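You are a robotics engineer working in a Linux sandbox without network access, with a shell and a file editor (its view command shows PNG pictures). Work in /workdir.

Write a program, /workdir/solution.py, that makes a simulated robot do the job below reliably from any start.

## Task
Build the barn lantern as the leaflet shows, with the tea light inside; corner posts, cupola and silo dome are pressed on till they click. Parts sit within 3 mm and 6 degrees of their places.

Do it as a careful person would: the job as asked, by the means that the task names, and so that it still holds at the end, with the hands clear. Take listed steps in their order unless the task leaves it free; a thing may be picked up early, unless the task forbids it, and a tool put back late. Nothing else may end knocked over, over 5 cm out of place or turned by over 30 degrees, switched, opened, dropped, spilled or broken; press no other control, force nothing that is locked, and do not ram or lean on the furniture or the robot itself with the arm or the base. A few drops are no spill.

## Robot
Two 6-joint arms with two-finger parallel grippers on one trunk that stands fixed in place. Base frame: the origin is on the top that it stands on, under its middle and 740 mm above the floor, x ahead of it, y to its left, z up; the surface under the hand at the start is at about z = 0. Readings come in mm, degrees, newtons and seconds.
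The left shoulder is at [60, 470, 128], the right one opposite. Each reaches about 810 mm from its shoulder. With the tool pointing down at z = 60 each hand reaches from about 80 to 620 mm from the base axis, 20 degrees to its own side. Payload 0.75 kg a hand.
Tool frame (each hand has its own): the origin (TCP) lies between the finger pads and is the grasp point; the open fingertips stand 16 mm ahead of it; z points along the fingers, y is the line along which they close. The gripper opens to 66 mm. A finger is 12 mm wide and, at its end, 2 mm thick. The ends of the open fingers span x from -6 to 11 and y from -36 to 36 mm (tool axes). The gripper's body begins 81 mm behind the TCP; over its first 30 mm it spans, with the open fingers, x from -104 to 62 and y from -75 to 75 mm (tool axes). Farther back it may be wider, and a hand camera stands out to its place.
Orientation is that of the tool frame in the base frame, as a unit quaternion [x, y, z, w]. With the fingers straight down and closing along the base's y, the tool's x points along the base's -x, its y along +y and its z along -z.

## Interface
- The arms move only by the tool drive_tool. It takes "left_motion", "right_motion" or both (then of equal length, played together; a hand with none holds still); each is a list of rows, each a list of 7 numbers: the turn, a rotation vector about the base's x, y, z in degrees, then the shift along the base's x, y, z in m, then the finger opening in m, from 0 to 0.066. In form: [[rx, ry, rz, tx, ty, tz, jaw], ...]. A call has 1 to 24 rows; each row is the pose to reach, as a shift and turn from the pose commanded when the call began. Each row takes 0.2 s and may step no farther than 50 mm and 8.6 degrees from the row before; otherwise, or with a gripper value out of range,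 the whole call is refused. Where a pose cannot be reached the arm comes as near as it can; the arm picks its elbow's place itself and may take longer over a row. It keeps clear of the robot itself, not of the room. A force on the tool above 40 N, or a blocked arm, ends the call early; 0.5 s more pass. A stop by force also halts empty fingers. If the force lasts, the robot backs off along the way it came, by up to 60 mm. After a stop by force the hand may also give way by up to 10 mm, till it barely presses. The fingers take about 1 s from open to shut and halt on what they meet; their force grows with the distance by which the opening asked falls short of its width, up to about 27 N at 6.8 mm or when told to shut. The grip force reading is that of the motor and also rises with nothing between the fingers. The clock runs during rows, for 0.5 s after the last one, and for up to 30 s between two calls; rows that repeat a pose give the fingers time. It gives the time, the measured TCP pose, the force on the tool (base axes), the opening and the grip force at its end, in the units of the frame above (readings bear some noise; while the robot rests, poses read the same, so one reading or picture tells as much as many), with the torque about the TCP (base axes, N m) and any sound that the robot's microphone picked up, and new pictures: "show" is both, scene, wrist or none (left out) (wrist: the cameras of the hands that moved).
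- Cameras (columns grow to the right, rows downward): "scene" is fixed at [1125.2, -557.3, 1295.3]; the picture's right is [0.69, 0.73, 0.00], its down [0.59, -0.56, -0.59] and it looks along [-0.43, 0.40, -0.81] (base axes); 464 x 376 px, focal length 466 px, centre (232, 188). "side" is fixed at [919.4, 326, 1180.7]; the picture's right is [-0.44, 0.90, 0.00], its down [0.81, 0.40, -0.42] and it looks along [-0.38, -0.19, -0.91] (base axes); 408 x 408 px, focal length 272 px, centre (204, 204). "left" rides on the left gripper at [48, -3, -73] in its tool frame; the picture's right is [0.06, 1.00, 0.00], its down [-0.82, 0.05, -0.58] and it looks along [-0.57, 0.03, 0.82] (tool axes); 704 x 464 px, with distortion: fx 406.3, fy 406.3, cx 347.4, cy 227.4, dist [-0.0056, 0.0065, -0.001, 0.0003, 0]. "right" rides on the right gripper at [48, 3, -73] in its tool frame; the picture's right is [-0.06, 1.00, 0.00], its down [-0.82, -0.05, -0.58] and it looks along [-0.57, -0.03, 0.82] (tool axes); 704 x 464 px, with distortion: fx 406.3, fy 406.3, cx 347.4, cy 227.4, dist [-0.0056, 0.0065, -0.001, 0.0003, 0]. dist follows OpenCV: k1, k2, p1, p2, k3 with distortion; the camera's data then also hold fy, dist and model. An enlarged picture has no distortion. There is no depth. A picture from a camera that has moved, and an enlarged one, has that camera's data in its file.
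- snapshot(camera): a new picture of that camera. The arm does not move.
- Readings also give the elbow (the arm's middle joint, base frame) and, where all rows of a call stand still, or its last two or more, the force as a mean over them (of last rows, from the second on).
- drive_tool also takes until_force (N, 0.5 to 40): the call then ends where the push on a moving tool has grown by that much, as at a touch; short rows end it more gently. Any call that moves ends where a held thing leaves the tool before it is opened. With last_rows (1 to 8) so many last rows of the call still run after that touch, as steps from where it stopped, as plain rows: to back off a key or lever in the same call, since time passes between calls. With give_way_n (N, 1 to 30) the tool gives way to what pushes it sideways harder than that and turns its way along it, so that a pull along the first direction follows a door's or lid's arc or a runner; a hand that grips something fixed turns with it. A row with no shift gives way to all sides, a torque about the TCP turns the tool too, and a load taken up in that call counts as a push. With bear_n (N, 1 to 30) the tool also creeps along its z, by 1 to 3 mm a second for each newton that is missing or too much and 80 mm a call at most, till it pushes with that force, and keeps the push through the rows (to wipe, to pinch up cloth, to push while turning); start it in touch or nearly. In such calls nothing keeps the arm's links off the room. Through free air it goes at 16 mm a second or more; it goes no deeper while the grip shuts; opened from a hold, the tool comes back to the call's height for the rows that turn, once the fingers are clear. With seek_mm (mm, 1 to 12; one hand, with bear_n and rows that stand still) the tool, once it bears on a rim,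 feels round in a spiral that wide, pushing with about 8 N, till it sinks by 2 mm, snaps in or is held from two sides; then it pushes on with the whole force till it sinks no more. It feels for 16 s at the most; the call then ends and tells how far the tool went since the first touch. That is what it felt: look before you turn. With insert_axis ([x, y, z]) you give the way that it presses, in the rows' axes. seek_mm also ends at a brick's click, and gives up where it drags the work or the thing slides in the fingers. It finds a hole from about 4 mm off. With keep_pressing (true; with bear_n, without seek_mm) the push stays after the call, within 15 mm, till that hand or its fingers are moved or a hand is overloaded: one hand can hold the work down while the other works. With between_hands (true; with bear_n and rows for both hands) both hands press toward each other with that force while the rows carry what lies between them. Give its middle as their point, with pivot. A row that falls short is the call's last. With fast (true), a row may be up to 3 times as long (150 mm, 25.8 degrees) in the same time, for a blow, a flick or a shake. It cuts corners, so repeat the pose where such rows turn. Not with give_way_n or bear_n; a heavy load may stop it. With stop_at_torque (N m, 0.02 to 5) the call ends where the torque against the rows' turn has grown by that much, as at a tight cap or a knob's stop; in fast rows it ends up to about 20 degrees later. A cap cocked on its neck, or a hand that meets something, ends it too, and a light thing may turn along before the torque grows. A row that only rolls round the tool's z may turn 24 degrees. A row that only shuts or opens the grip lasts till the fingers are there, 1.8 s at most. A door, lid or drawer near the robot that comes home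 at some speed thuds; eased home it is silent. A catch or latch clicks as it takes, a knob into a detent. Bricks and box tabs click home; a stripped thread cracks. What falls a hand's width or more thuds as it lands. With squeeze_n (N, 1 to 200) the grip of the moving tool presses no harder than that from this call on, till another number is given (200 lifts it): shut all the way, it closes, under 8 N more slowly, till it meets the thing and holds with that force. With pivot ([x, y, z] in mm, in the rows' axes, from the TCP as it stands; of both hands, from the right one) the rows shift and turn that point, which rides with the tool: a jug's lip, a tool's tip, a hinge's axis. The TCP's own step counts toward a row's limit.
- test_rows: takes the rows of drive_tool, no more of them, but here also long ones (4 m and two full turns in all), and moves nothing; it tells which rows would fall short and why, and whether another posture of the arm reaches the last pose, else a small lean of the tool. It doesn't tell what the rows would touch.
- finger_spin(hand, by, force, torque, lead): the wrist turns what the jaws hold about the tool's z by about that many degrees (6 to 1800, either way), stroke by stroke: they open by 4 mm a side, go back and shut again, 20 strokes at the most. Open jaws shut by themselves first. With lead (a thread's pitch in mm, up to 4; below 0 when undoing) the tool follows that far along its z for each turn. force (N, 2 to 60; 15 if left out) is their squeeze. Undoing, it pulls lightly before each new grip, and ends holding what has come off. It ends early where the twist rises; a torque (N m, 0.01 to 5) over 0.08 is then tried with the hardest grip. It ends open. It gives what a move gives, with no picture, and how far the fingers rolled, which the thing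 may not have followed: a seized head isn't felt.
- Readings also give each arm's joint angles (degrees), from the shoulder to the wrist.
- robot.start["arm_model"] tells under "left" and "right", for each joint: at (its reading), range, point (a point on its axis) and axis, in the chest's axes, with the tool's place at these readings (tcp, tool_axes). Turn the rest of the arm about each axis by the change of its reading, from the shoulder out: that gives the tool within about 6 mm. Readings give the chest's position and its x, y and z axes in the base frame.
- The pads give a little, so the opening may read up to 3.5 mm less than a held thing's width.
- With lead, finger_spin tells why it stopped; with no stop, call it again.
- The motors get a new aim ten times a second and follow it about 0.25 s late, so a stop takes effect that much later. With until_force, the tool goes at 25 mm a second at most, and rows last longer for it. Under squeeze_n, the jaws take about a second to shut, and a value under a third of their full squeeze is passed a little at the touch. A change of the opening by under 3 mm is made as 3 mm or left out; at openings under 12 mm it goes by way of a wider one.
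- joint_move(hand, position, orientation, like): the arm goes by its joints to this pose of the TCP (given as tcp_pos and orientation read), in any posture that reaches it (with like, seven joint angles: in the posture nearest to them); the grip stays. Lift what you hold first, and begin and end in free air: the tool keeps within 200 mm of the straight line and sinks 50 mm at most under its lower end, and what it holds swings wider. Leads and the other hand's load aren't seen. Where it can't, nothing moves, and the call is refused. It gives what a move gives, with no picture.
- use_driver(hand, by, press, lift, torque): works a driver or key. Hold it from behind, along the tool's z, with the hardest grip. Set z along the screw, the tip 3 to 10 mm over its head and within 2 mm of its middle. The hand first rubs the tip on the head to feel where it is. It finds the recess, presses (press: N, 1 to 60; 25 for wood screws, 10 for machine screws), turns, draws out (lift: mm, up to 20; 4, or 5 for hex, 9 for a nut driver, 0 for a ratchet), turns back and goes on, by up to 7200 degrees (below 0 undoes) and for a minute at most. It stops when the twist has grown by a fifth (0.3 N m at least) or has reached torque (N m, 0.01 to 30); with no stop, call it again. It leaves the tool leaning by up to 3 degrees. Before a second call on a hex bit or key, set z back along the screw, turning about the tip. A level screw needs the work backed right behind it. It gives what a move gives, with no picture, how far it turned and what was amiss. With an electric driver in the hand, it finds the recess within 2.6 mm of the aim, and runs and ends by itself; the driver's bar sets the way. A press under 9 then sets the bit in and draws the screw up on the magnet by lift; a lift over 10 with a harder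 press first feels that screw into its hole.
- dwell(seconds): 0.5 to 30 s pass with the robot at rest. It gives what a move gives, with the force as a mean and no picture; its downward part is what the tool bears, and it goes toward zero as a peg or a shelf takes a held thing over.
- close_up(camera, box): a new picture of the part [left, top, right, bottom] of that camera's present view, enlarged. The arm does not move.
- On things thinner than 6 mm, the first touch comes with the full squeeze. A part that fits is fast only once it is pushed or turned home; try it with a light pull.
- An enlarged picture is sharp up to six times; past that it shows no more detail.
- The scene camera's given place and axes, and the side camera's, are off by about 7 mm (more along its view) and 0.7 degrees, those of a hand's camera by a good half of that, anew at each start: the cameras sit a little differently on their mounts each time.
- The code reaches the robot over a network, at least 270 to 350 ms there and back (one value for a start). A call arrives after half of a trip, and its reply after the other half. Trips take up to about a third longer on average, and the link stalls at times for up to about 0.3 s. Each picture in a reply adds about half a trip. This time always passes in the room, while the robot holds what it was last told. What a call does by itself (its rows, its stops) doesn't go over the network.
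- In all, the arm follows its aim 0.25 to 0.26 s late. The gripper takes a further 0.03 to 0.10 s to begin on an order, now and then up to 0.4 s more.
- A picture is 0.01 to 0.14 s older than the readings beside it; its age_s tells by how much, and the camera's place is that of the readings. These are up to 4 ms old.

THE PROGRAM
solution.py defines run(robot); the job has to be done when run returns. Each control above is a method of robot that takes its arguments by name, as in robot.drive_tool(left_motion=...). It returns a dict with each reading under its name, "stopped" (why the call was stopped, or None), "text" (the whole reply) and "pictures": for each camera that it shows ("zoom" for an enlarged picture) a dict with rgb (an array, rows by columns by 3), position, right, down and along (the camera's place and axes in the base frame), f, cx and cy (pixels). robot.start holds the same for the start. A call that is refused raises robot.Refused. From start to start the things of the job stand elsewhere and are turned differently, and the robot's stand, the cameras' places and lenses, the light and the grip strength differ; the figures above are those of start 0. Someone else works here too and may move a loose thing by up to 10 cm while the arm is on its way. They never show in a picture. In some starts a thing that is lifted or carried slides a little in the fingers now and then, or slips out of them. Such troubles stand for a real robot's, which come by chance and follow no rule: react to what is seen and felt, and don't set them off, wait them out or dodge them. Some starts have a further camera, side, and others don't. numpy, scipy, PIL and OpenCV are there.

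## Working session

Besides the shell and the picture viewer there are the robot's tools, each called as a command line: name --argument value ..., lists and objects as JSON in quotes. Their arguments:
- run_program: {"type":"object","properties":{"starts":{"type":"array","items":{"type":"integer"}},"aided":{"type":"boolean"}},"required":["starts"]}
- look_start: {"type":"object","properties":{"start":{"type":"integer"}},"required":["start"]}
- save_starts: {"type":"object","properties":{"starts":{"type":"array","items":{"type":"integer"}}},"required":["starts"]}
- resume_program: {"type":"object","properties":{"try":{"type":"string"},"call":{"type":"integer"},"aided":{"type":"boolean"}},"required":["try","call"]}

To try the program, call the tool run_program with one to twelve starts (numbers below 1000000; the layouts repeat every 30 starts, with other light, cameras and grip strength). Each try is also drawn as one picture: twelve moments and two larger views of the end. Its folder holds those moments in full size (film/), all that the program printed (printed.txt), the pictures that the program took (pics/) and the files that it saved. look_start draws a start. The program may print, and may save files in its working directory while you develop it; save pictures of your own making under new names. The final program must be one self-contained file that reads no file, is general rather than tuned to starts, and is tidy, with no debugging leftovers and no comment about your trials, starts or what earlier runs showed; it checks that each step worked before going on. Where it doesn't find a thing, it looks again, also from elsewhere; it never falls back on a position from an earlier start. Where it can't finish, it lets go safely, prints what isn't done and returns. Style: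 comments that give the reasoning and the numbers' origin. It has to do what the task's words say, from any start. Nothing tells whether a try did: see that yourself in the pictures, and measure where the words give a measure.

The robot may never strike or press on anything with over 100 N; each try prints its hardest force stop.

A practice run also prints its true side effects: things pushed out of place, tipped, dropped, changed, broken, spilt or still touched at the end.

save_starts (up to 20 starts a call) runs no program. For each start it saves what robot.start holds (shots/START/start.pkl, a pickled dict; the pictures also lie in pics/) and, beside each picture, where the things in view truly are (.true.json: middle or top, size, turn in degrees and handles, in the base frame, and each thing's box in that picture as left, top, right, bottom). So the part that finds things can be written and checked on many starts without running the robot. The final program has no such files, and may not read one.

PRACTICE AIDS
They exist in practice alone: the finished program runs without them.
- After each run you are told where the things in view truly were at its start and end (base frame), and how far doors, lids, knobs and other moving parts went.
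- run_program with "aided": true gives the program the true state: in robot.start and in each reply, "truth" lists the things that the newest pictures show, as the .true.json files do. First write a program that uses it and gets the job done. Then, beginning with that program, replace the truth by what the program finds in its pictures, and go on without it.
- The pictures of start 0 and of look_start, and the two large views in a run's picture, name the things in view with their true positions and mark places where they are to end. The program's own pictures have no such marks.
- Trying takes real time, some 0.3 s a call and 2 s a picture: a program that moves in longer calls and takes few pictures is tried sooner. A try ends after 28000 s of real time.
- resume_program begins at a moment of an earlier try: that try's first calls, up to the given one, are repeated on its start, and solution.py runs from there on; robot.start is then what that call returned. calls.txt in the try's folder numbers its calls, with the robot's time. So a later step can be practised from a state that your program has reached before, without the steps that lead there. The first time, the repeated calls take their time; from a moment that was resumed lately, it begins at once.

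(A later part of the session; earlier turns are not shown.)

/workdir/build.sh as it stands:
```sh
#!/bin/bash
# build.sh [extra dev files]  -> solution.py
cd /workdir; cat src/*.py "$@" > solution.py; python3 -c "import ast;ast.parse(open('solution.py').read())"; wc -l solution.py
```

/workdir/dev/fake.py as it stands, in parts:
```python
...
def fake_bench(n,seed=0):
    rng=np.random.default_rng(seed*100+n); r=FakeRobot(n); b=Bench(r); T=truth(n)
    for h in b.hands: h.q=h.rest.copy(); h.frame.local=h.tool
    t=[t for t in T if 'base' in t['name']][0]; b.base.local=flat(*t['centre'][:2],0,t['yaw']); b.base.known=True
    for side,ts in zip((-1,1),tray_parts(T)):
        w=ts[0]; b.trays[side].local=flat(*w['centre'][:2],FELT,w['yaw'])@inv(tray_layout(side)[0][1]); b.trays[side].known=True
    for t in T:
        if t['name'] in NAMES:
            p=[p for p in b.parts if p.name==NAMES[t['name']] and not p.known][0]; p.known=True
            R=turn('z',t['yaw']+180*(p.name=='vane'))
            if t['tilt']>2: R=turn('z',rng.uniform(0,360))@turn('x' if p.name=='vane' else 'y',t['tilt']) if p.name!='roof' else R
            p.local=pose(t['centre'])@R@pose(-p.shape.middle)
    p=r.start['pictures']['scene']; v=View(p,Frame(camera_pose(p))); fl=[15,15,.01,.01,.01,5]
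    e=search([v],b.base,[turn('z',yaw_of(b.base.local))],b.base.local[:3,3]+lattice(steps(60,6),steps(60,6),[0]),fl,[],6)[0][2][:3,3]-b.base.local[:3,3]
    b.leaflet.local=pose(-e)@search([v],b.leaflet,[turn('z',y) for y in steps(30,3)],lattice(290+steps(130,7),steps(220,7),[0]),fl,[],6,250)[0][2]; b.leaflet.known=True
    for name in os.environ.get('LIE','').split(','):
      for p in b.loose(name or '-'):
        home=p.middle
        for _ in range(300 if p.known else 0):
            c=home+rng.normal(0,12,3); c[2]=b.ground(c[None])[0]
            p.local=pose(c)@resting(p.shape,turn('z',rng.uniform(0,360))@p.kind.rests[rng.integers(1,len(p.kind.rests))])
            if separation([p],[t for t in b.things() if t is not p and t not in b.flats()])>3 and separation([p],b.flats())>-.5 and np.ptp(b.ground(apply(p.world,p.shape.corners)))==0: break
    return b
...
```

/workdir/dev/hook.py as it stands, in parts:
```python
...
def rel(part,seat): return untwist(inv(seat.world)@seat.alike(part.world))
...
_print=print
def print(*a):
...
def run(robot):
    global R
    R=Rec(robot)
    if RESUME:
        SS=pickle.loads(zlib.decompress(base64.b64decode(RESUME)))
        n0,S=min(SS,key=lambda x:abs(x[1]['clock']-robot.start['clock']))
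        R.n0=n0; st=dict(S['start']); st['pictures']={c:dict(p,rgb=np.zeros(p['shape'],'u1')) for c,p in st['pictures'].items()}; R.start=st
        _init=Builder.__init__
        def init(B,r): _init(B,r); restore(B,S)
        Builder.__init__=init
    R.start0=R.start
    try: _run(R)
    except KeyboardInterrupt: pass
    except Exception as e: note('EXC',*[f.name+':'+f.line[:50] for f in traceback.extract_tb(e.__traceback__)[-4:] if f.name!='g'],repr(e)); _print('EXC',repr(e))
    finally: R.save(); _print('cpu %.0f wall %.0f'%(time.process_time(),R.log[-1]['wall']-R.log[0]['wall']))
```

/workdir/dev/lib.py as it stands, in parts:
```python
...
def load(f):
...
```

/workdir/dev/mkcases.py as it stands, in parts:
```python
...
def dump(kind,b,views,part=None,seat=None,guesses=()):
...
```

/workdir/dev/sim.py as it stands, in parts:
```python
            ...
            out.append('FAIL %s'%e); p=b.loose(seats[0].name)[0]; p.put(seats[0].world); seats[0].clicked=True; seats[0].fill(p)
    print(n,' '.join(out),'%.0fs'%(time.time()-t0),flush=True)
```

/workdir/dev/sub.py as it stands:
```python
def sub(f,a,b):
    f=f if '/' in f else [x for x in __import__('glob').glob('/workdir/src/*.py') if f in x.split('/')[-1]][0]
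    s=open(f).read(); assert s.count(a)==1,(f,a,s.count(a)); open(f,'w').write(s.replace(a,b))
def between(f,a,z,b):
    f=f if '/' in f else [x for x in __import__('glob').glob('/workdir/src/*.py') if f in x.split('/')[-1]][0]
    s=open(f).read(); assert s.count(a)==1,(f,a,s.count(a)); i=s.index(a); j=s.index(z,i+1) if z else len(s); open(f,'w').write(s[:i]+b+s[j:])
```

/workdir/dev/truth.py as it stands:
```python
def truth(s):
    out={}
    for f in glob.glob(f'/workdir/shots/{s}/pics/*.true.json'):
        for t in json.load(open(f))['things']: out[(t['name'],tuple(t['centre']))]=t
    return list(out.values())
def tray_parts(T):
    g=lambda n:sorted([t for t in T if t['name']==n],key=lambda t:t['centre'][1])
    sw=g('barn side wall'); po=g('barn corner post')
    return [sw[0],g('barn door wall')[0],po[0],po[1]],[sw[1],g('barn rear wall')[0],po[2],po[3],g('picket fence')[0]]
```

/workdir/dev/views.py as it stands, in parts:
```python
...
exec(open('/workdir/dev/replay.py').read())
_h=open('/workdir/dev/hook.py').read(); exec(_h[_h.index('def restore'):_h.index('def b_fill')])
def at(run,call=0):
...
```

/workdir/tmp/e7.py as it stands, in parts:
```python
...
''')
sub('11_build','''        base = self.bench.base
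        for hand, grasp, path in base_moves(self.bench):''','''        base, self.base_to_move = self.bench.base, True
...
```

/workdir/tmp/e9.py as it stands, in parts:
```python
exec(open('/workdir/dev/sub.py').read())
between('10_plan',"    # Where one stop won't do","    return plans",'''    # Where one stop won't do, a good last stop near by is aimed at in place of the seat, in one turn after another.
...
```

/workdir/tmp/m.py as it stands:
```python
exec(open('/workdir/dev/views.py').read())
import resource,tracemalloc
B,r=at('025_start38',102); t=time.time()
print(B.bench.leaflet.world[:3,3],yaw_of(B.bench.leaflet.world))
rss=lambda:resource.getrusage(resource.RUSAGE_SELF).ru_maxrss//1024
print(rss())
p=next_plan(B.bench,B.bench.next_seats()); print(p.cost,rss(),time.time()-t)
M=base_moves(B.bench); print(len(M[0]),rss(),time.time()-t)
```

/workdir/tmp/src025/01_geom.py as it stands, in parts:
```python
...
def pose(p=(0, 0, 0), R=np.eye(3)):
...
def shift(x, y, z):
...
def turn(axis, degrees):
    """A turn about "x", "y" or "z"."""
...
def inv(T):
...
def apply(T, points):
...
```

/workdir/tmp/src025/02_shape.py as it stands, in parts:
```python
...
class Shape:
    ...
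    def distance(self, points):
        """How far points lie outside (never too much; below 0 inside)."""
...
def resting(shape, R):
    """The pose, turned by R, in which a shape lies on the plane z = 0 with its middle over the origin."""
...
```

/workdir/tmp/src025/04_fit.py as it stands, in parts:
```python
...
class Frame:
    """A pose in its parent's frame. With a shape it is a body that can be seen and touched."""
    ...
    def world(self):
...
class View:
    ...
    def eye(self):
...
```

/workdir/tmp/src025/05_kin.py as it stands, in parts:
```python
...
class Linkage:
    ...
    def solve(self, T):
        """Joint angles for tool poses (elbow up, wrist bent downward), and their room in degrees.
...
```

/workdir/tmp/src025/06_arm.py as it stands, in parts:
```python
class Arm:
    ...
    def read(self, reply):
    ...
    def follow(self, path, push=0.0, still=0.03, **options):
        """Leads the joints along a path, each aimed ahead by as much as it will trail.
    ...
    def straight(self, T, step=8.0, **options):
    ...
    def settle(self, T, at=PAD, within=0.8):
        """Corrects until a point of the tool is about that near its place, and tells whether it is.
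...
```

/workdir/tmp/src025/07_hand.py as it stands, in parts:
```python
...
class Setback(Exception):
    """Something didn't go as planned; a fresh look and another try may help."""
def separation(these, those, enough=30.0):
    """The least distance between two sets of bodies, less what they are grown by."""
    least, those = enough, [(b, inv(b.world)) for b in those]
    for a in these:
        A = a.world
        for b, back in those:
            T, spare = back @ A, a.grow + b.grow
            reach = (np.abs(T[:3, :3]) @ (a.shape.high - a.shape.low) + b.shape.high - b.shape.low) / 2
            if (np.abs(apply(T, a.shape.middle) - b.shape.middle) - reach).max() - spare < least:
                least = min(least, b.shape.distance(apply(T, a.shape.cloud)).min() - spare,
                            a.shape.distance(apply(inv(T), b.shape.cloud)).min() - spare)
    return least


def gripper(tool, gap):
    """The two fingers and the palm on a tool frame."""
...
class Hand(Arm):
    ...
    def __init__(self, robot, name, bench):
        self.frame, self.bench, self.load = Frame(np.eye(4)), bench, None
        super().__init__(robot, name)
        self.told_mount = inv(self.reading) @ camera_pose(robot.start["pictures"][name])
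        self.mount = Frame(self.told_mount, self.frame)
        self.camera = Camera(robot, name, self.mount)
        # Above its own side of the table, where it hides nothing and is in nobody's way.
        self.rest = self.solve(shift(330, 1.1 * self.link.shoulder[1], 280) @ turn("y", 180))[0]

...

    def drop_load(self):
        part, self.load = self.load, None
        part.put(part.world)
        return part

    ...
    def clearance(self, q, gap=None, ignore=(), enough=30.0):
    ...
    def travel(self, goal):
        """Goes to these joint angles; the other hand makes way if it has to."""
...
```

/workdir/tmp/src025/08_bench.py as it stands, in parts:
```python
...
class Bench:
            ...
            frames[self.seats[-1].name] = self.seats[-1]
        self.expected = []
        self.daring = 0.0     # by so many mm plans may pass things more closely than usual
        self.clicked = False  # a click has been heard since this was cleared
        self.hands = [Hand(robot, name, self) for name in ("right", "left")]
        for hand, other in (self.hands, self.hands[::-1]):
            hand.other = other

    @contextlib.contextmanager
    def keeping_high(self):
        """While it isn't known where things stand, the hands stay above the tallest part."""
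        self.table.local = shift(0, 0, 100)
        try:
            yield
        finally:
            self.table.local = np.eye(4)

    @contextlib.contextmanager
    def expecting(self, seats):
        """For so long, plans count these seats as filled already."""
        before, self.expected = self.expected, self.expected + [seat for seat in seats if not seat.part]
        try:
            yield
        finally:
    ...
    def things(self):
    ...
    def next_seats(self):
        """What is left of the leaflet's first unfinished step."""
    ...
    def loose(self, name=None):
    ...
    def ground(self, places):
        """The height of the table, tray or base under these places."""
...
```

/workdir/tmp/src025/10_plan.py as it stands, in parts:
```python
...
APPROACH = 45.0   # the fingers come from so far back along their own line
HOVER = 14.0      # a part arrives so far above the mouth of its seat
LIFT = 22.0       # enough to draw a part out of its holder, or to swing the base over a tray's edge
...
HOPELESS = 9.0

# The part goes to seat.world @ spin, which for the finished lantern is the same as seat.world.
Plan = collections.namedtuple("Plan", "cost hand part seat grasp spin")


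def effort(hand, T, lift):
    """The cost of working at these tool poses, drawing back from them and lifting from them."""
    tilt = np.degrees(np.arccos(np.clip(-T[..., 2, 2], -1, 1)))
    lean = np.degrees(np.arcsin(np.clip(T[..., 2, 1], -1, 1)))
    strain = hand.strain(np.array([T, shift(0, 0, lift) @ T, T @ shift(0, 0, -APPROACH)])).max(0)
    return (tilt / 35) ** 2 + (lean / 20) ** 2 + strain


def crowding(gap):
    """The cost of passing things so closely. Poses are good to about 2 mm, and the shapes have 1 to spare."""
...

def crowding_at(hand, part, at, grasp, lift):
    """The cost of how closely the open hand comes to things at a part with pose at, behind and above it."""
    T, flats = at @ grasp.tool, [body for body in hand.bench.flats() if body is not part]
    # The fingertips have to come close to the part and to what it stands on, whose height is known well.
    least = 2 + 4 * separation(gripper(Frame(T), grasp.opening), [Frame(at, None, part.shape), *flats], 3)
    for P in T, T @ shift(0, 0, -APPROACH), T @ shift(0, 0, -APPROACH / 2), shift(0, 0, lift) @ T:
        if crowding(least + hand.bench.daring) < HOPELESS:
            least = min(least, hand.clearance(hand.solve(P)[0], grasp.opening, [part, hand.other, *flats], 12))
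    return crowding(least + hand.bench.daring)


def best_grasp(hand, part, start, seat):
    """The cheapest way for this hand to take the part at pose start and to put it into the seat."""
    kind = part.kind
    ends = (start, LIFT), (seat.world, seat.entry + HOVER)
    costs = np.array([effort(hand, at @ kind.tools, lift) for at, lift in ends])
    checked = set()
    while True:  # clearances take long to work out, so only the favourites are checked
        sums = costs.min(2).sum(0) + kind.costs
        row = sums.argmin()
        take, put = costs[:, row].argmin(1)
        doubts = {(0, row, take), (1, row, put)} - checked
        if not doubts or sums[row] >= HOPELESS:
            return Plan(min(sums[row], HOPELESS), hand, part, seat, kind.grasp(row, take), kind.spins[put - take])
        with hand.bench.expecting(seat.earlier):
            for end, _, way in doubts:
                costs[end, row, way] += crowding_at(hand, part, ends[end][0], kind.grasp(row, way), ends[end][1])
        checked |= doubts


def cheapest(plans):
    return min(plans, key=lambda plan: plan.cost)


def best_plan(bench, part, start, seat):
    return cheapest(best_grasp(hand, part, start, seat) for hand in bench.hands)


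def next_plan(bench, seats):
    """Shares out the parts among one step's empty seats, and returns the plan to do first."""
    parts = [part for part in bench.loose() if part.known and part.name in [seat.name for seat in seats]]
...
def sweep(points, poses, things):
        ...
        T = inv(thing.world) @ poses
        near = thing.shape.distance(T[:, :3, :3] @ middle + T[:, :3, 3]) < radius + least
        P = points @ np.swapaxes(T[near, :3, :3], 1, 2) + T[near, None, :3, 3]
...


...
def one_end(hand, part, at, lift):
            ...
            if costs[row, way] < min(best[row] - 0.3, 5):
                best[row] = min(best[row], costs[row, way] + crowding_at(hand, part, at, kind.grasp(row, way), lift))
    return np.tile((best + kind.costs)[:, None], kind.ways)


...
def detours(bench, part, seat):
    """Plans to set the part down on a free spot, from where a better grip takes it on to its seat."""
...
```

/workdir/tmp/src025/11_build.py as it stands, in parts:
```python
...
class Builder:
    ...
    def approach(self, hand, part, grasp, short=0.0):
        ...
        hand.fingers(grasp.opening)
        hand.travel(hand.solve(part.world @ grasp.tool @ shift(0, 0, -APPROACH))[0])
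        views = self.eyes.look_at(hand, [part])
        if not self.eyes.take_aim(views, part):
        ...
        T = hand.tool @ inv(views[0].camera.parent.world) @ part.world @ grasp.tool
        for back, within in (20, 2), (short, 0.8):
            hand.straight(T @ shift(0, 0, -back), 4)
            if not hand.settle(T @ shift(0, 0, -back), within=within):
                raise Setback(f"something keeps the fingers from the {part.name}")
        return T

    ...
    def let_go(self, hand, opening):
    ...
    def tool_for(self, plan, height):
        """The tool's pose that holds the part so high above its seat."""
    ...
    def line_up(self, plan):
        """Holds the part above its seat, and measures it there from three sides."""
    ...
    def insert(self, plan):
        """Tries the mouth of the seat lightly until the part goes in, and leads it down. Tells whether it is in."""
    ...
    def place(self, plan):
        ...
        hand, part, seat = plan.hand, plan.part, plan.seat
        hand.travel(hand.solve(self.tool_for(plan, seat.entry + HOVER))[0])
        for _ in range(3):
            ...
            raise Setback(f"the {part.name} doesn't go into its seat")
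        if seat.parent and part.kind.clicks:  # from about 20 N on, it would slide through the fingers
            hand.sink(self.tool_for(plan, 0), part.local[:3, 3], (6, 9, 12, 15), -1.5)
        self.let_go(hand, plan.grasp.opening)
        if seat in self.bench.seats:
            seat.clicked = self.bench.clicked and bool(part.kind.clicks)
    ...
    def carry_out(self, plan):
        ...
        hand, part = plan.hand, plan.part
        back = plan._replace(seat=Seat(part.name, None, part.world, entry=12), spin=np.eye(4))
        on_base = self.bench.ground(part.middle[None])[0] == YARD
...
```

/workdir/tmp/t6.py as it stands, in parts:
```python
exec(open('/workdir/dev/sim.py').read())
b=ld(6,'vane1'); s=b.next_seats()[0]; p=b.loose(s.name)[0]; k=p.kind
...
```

```bash
cd /workdir && export OMP_NUM_THREADS=1; python3 - <<'E'
exec(open('dev/sub.py').read())
between('10_plan','''        near = thing.shape.distance(T[:, :3, :3] @ middle''','''    return least
''','''        near = np.flatnonzero(thing.shape.distance(T[:, :3, :3] @ middle + T[:, :3, 3]) < radius + least)
        for some in np.array_split(near, len(near) * len(points) // 10000 + 1):  # in portions, to spare memory
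            P = points @ np.swapaxes(T[some, :3, :3], 1, 2) + T[some, None, :3, 3]
            gaps = thing.shape.distance(P.reshape(-1, 3)).reshape(P.shape[:2]).min(1) - thing.grow
            least[some] = np.minimum(least[some], gaps)
''')
between('10_plan','def crowding_at','def cheapest','''def crowding_at(hand, part, at, grasp, lift):
    """The cost of how closely the open hand comes to things at a part with pose at, behind and above it.

    Also returns the fingers' opening, which in a tight spot leaves them only 4.5 mm on each side.
    """
    T, flats = at @ grasp.tool, [body for body in hand.bench.flats() if body is not part]
    # The fingertips have to come close to the part, and to what it stands on. The height of that is known
    # well, but its edges only to 3 mm.
    near = [Frame(at, None, part.shape)] + [Frame(shift(0, 0, -3) @ body.world, None, body.shape, 3) for body in flats]

    def cost(opening):
        least = 2 + 4 * separation(gripper(Frame(T), opening), near, 3)
        for P in T, T @ shift(0, 0, -APPROACH), T @ shift(0, 0, -APPROACH / 2), shift(0, 0, lift) @ T:
            if crowding(least + hand.bench.daring) < HOPELESS:
                least = min(least, hand.clearance(hand.solve(P)[0], opening, [part, hand.other, *flats], 12))
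        return crowding(least + hand.bench.daring)

    usual = cost(grasp.opening), grasp.opening
    return usual if usual[0] < 1 else min(usual, (1 + cost(grasp.width + 9), grasp.width + 9))


def best_grasp(hand, part, start, seat):
    """The cheapest way for this hand to take the part at pose start and to put it into the seat."""
    kind = part.kind
    ends = (start, LIFT), (seat.world, seat.entry + HOVER)
    costs = np.array([effort(hand, at @ kind.tools, lift) for at, lift in ends])
    openings = {}
    while True:  # clearances take long to work out, so only the favourites are checked
        sums = costs.min(2).sum(0) + kind.costs
        row = sums.argmin()
        take, put = costs[:, row].argmin(1)
        if sums[row] >= HOPELESS:
            return Plan(HOPELESS, hand, part, seat)
        doubts = {(0, row, take), (1, row, put)} - set(openings)
        if not doubts:
            grasp = kind.grasp(row, take)._replace(opening=openings[0, row, take])
            return Plan(sums[row], hand, part, seat, grasp, kind.spins[put - take], openings[1, row, put])
        with hand.bench.expecting(seat.earlier):
            for end, _, way in doubts:
                at, lift = ends[end]
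                cost, openings[end, row, way] = crowding_at(hand, part, at, kind.grasp(row, way), lift)
                costs[end, row, way] += cost


''')
sub('10_plan','''is the same as seat.world.
Plan = collections.namedtuple("Plan", "cost hand part seat grasp spin")''','''is the same as seat.world.
# There the fingers open to release.
Plan = collections.namedtuple("Plan", "cost hand part seat grasp spin release", defaults=[None] * 3)''')
sub('10_plan','''                best[row] = min(best[row], costs[row, way] + crowding_at(hand, part, at, kind.grasp(row, way), lift))
''','''                cost = costs[row, way] + crowding_at(hand, part, at, kind.grasp(row, way), lift)[0]
                best[row] = min(best[row], cost)
''')
sub('10_plan','''    return (tilt / 35) ** 2 + (lean / 20) ** 2 + strain
''','''    # What has failed before costs more, and so does what lies within about 15 degrees and 30 mm of it.
    misses = [((T - S)[..., :3, :] / (0.4, 0.4, 0.4, 30)) ** 2 for S in hand.shunned]
    return (tilt / 35) ** 2 + (lean / 20) ** 2 + strain + sum(1.5 * np.exp(-miss.sum((-2, -1))) for miss in misses)
''')
sub('07_hand','''        self.frame, self.bench, self.load = Frame(np.eye(4)), bench, None
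''','''        self.frame, self.bench, self.load, self.shunned = Frame(np.eye(4)), bench, None, []
''')
sub('07_hand','''    def drop_load(self):''','''    @contextlib.contextmanager
    def trying(self, T):
        """If the work at this tool pose ends in a setback, later plans shun the pose."""
        self.shunned.append(T)
        yield
        self.shunned.pop()

    def drop_load(self):''')
sub('11_build','''        hand.travel(hand.solve(part.world @ grasp.tool @ shift(0, 0, -APPROACH))[0])
''','''        with hand.trying(part.world @ grasp.tool):
            hand.travel(hand.solve(part.world @ grasp.tool @ shift(0, 0, -APPROACH))[0])
''')
sub('11_build','''        for back, within in (20, 2), (short, 0.8):
            hand.straight(T @ shift(0, 0, -back), 4)
            if not hand.settle(T @ shift(0, 0, -back), within=within):
                raise Setback(f"something keeps the fingers from the {part.name}")
''','''        with hand.trying(T):
            for back, within in (20, 2), (short, 0.8):
                hand.straight(T @ shift(0, 0, -back), 4)
                if not hand.settle(T @ shift(0, 0, -back), within=within):
                    raise Setback(f"something keeps the fingers from the {part.name}")
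''')
between('11_build','''        hand.travel(hand.solve(self.tool_for(plan, seat.entry + HOVER))[0])''','''        if seat.parent and part.kind.clicks''','''        with hand.trying(seat.world @ plan.spin @ plan.grasp.tool):
            hand.travel(hand.solve(self.tool_for(plan, seat.entry + HOVER))[0])
            for _ in range(3):
                self.line_up(plan)
                if self.insert(plan):
                    break
            else:
                raise Setback(f"the {part.name} doesn't go into its seat")
''')
sub('11_build','''        self.let_go(hand, plan.grasp.opening)
''','''        self.let_go(hand, plan.release)
''')
sub('11_build','''entry=12), spin=np.eye(4))''','''entry=12), spin=np.eye(4), release=plan.grasp.opening)''')
sub('dev/hook.py',"_print('cpu %.0f wall %.0f'%(time.process_time(),","_print('MB',__import__('resource').getrusage(0).ru_maxrss//1024,'cpu %.0f wall %.0f'%(time.process_time(),")
E
python3 tmp/m.py; cat > tmp/m2.py <<'E'
exec(open('/workdir/dev/views.py').read())
B,r=at('025_start48',848); b=B.bench; s=b.next_seats()[0]; part=b.loose('cupola')[0]
for i in range(3):
    t=time.time(); p=best_plan(b,part,part.world,s); D=detours(b,part,s); d=cheapest(D+[p]); T=part.world@d.grasp.tool
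    print(p.cost,d.cost,d.grasp.opening,d.release,T[:3,2],T[:3,1],separation(gripper(Frame(T),d.grasp.opening),list(b.trays.values())),time.time()-t); d.hand.shunned.append(T)
E
python3 tmp/m2.py
```

```text
[247.82 154.84   0.  ] 10.095547886595519
120
8.128845620365908 125 3.1579010486602783
1 296 38.55292344093323
6.428702580852214 4.048256133430398 37 44.800000000000004 [-0.24  0.07 -0.97] [ 0.95 -0.17 -0.25] 1.3444747764244052 9.251717329025269
6.428702580852214 3.747557265455116 37 44.800000000000004 [-0.24  0.07 -0.97] [-0.95  0.17  0.25] 1.3636961285174727 10.56894063949585
6.752802691303428 4.492812098409371 37 44.800000000000004 [-0.05 -0.39 -0.92] [-0.99  0.12  0.  ] 3.9590612512606067 16.22591757774353
```

```bash
cd /workdir && export OMP_NUM_THREADS=1; python3 - <<'E'
exec(open('dev/sub.py').read())
between('06_arm','''            if np.linalg.norm((apply(self.tool, at) - apply(T, at)) * (1, 1, 0.6)) < within * patience:''','''    def fingers''','''            miss = np.linalg.norm((apply(self.tool, at) - apply(T, at)) * (1, 1, 0.6)) / within
            if miss < patience:
                break
            if self.force[2] > 18:  # it rests on something; friction alone shows as 10 N at most in this direction
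                self.straight(shift(0, 0, 0.5) @ self.tool)
                break
            self.follow([goal])
        return miss < 4

''')
E
cat > tmp/lay.py <<'E'
exec(open('/workdir/dev/fake.py').read())
S=collections.defaultdict(list)
for n in range(20):
    b=fake_bench(n)
    for p in b.parts:
        if p.kind.stands:
            side=-1 if p.name in('roof','tea light') else 1
            T=inv(b.trays[side].world)@p.world
            o=[t for t in b.things() if t is not p and t not in b.trays.values()]
            S[p.name].append((*apply(T,p.shape.middle)[:2],separation([p],o,60)))
for k,v in S.items():
    v=np.array(v); print(k,'x',v[:,0].min().round(),v[:,0].mean().round(),v[:,0].max().round(),'y',v[:,1].min().round(),v[:,1].mean().round(),v[:,1].max().round(),'gaps',np.sort(v[:,2])[:8].round())
E
python3 tmp/lay.py
```

```text
tea light x -54.0 82.0 157.0 y -88.0 18.0 144.0 gaps [19. 20. 23. 24. 25. 26. 26. 26.]
roof x -106.0 -81.0 -63.0 y -87.0 36.0 90.0 gaps [13. 13. 13. 13. 13. 13. 13. 14.]
cupola x -509.0 -172.0 -97.0 y -368.0 -65.0 38.0 gaps [14. 14. 15. 19. 23. 25. 25. 29.]
vane x -476.0 -181.0 -101.0 y -273.0 -65.0 58.0 gaps [15. 17. 18. 21. 23. 25. 32. 34.]
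silo x -134.0 -51.0 71.0 y -4.0 77.0 198.0 gaps [14. 15. 20. 27. 28. 29. 31. 31.]
dome x 83.0 133.0 157.0 y -143.0 -78.0 -19.0 gaps [24. 26. 27. 31. 32. 38. 39. 51.]
```

```bash
cd /workdir && export OMP_NUM_THREADS=1; python3 - <<'E'
exec(open('dev/sub.py').read())
sub('dev/fake.py',"    for name in os.environ.get('LIE'","""    if os.environ.get('MIX'):
        REL=pickle.load(open('/workdir/data/rel.pkl','rb'))
        loose=[p for p in b.parts if p.kind.stands]
        for p in loose: p.known=False
        for p in sorted(loose,key=lambda p:-p.shape.radius):
            keep=p.local; tray=b.trays[-1 if p.name in('roof','tea light') else 1]
            for _ in range(3000):
                c=apply(tray.world,REL[p.name][rng.integers(20)]+rng.normal(0,15,3)); c[2]=b.ground(c[None])[0]
                p.local=pose(c)@resting(p.shape,turn('z',rng.uniform(0,360))@p.kind.rests[int(p.name=='cupola')])
                if 240<c[0]<690 and separation([p],[t for t in b.things() if t not in b.trays.values()])>{'tea light':19,'dome':24}.get(p.name,13) and separation([p],b.flats())>-.5 and np.ptp(b.ground(apply(p.world,p.shape.corners)))==0: break
            else: p.local=keep
            p.known=True
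    for name in os.environ.get('LIE'""")
exec(open('/workdir/dev/fake.py').read())
S=collections.defaultdict(list)
for n in range(20):
    b=fake_bench(n)
    for p in b.parts:
        if p.kind.stands: S[p.name].append(apply(inv(b.trays[-1 if p.name in('roof','tea light') else 1].world),p.middle))
pickle.dump(dict(S),open('data/rel.pkl','wb'))
sub('dev/sim.py',"'%.0fs'%(time.time()-t0)","'%.0fs %dMB'%(time.time()-t0,__import__('resource').getrusage(0).ru_maxrss//1024)")
E
./build.sh dev/hook.py && rm -rf tmp/src026 && cp -r src tmp/src026; awk 'length>120' src/*.py
(MIX=1 TH=4 python3 dev/sim.py $(seq 100 119) > tmp/mix1.txt 2>&1 &) ; (MIX=1 TH=4 python3 dev/sim.py $(seq 200 219) > tmp/mix2.txt 2>&1 &); sleep 150; cat tmp/mix?.txt
```

```text
2426 solution.py
        back = plan._replace(seat=Seat(part.name, None, part.world, entry=12), spin=np.eye(4), release=plan.grasp.opening)
100 [tea  rR->388,26,79] (cupo:l3.0/w28/2>2) 63s 229MB
101 [tea  l->393,-21,94] (cupo:l2.6/w28/3>3) 53s 229MB
200 [tea  rl->428,26,64] (cupo:l2.6/w28/2>2) (vane:l1.8/w4/10>10) 56s 217MB
```

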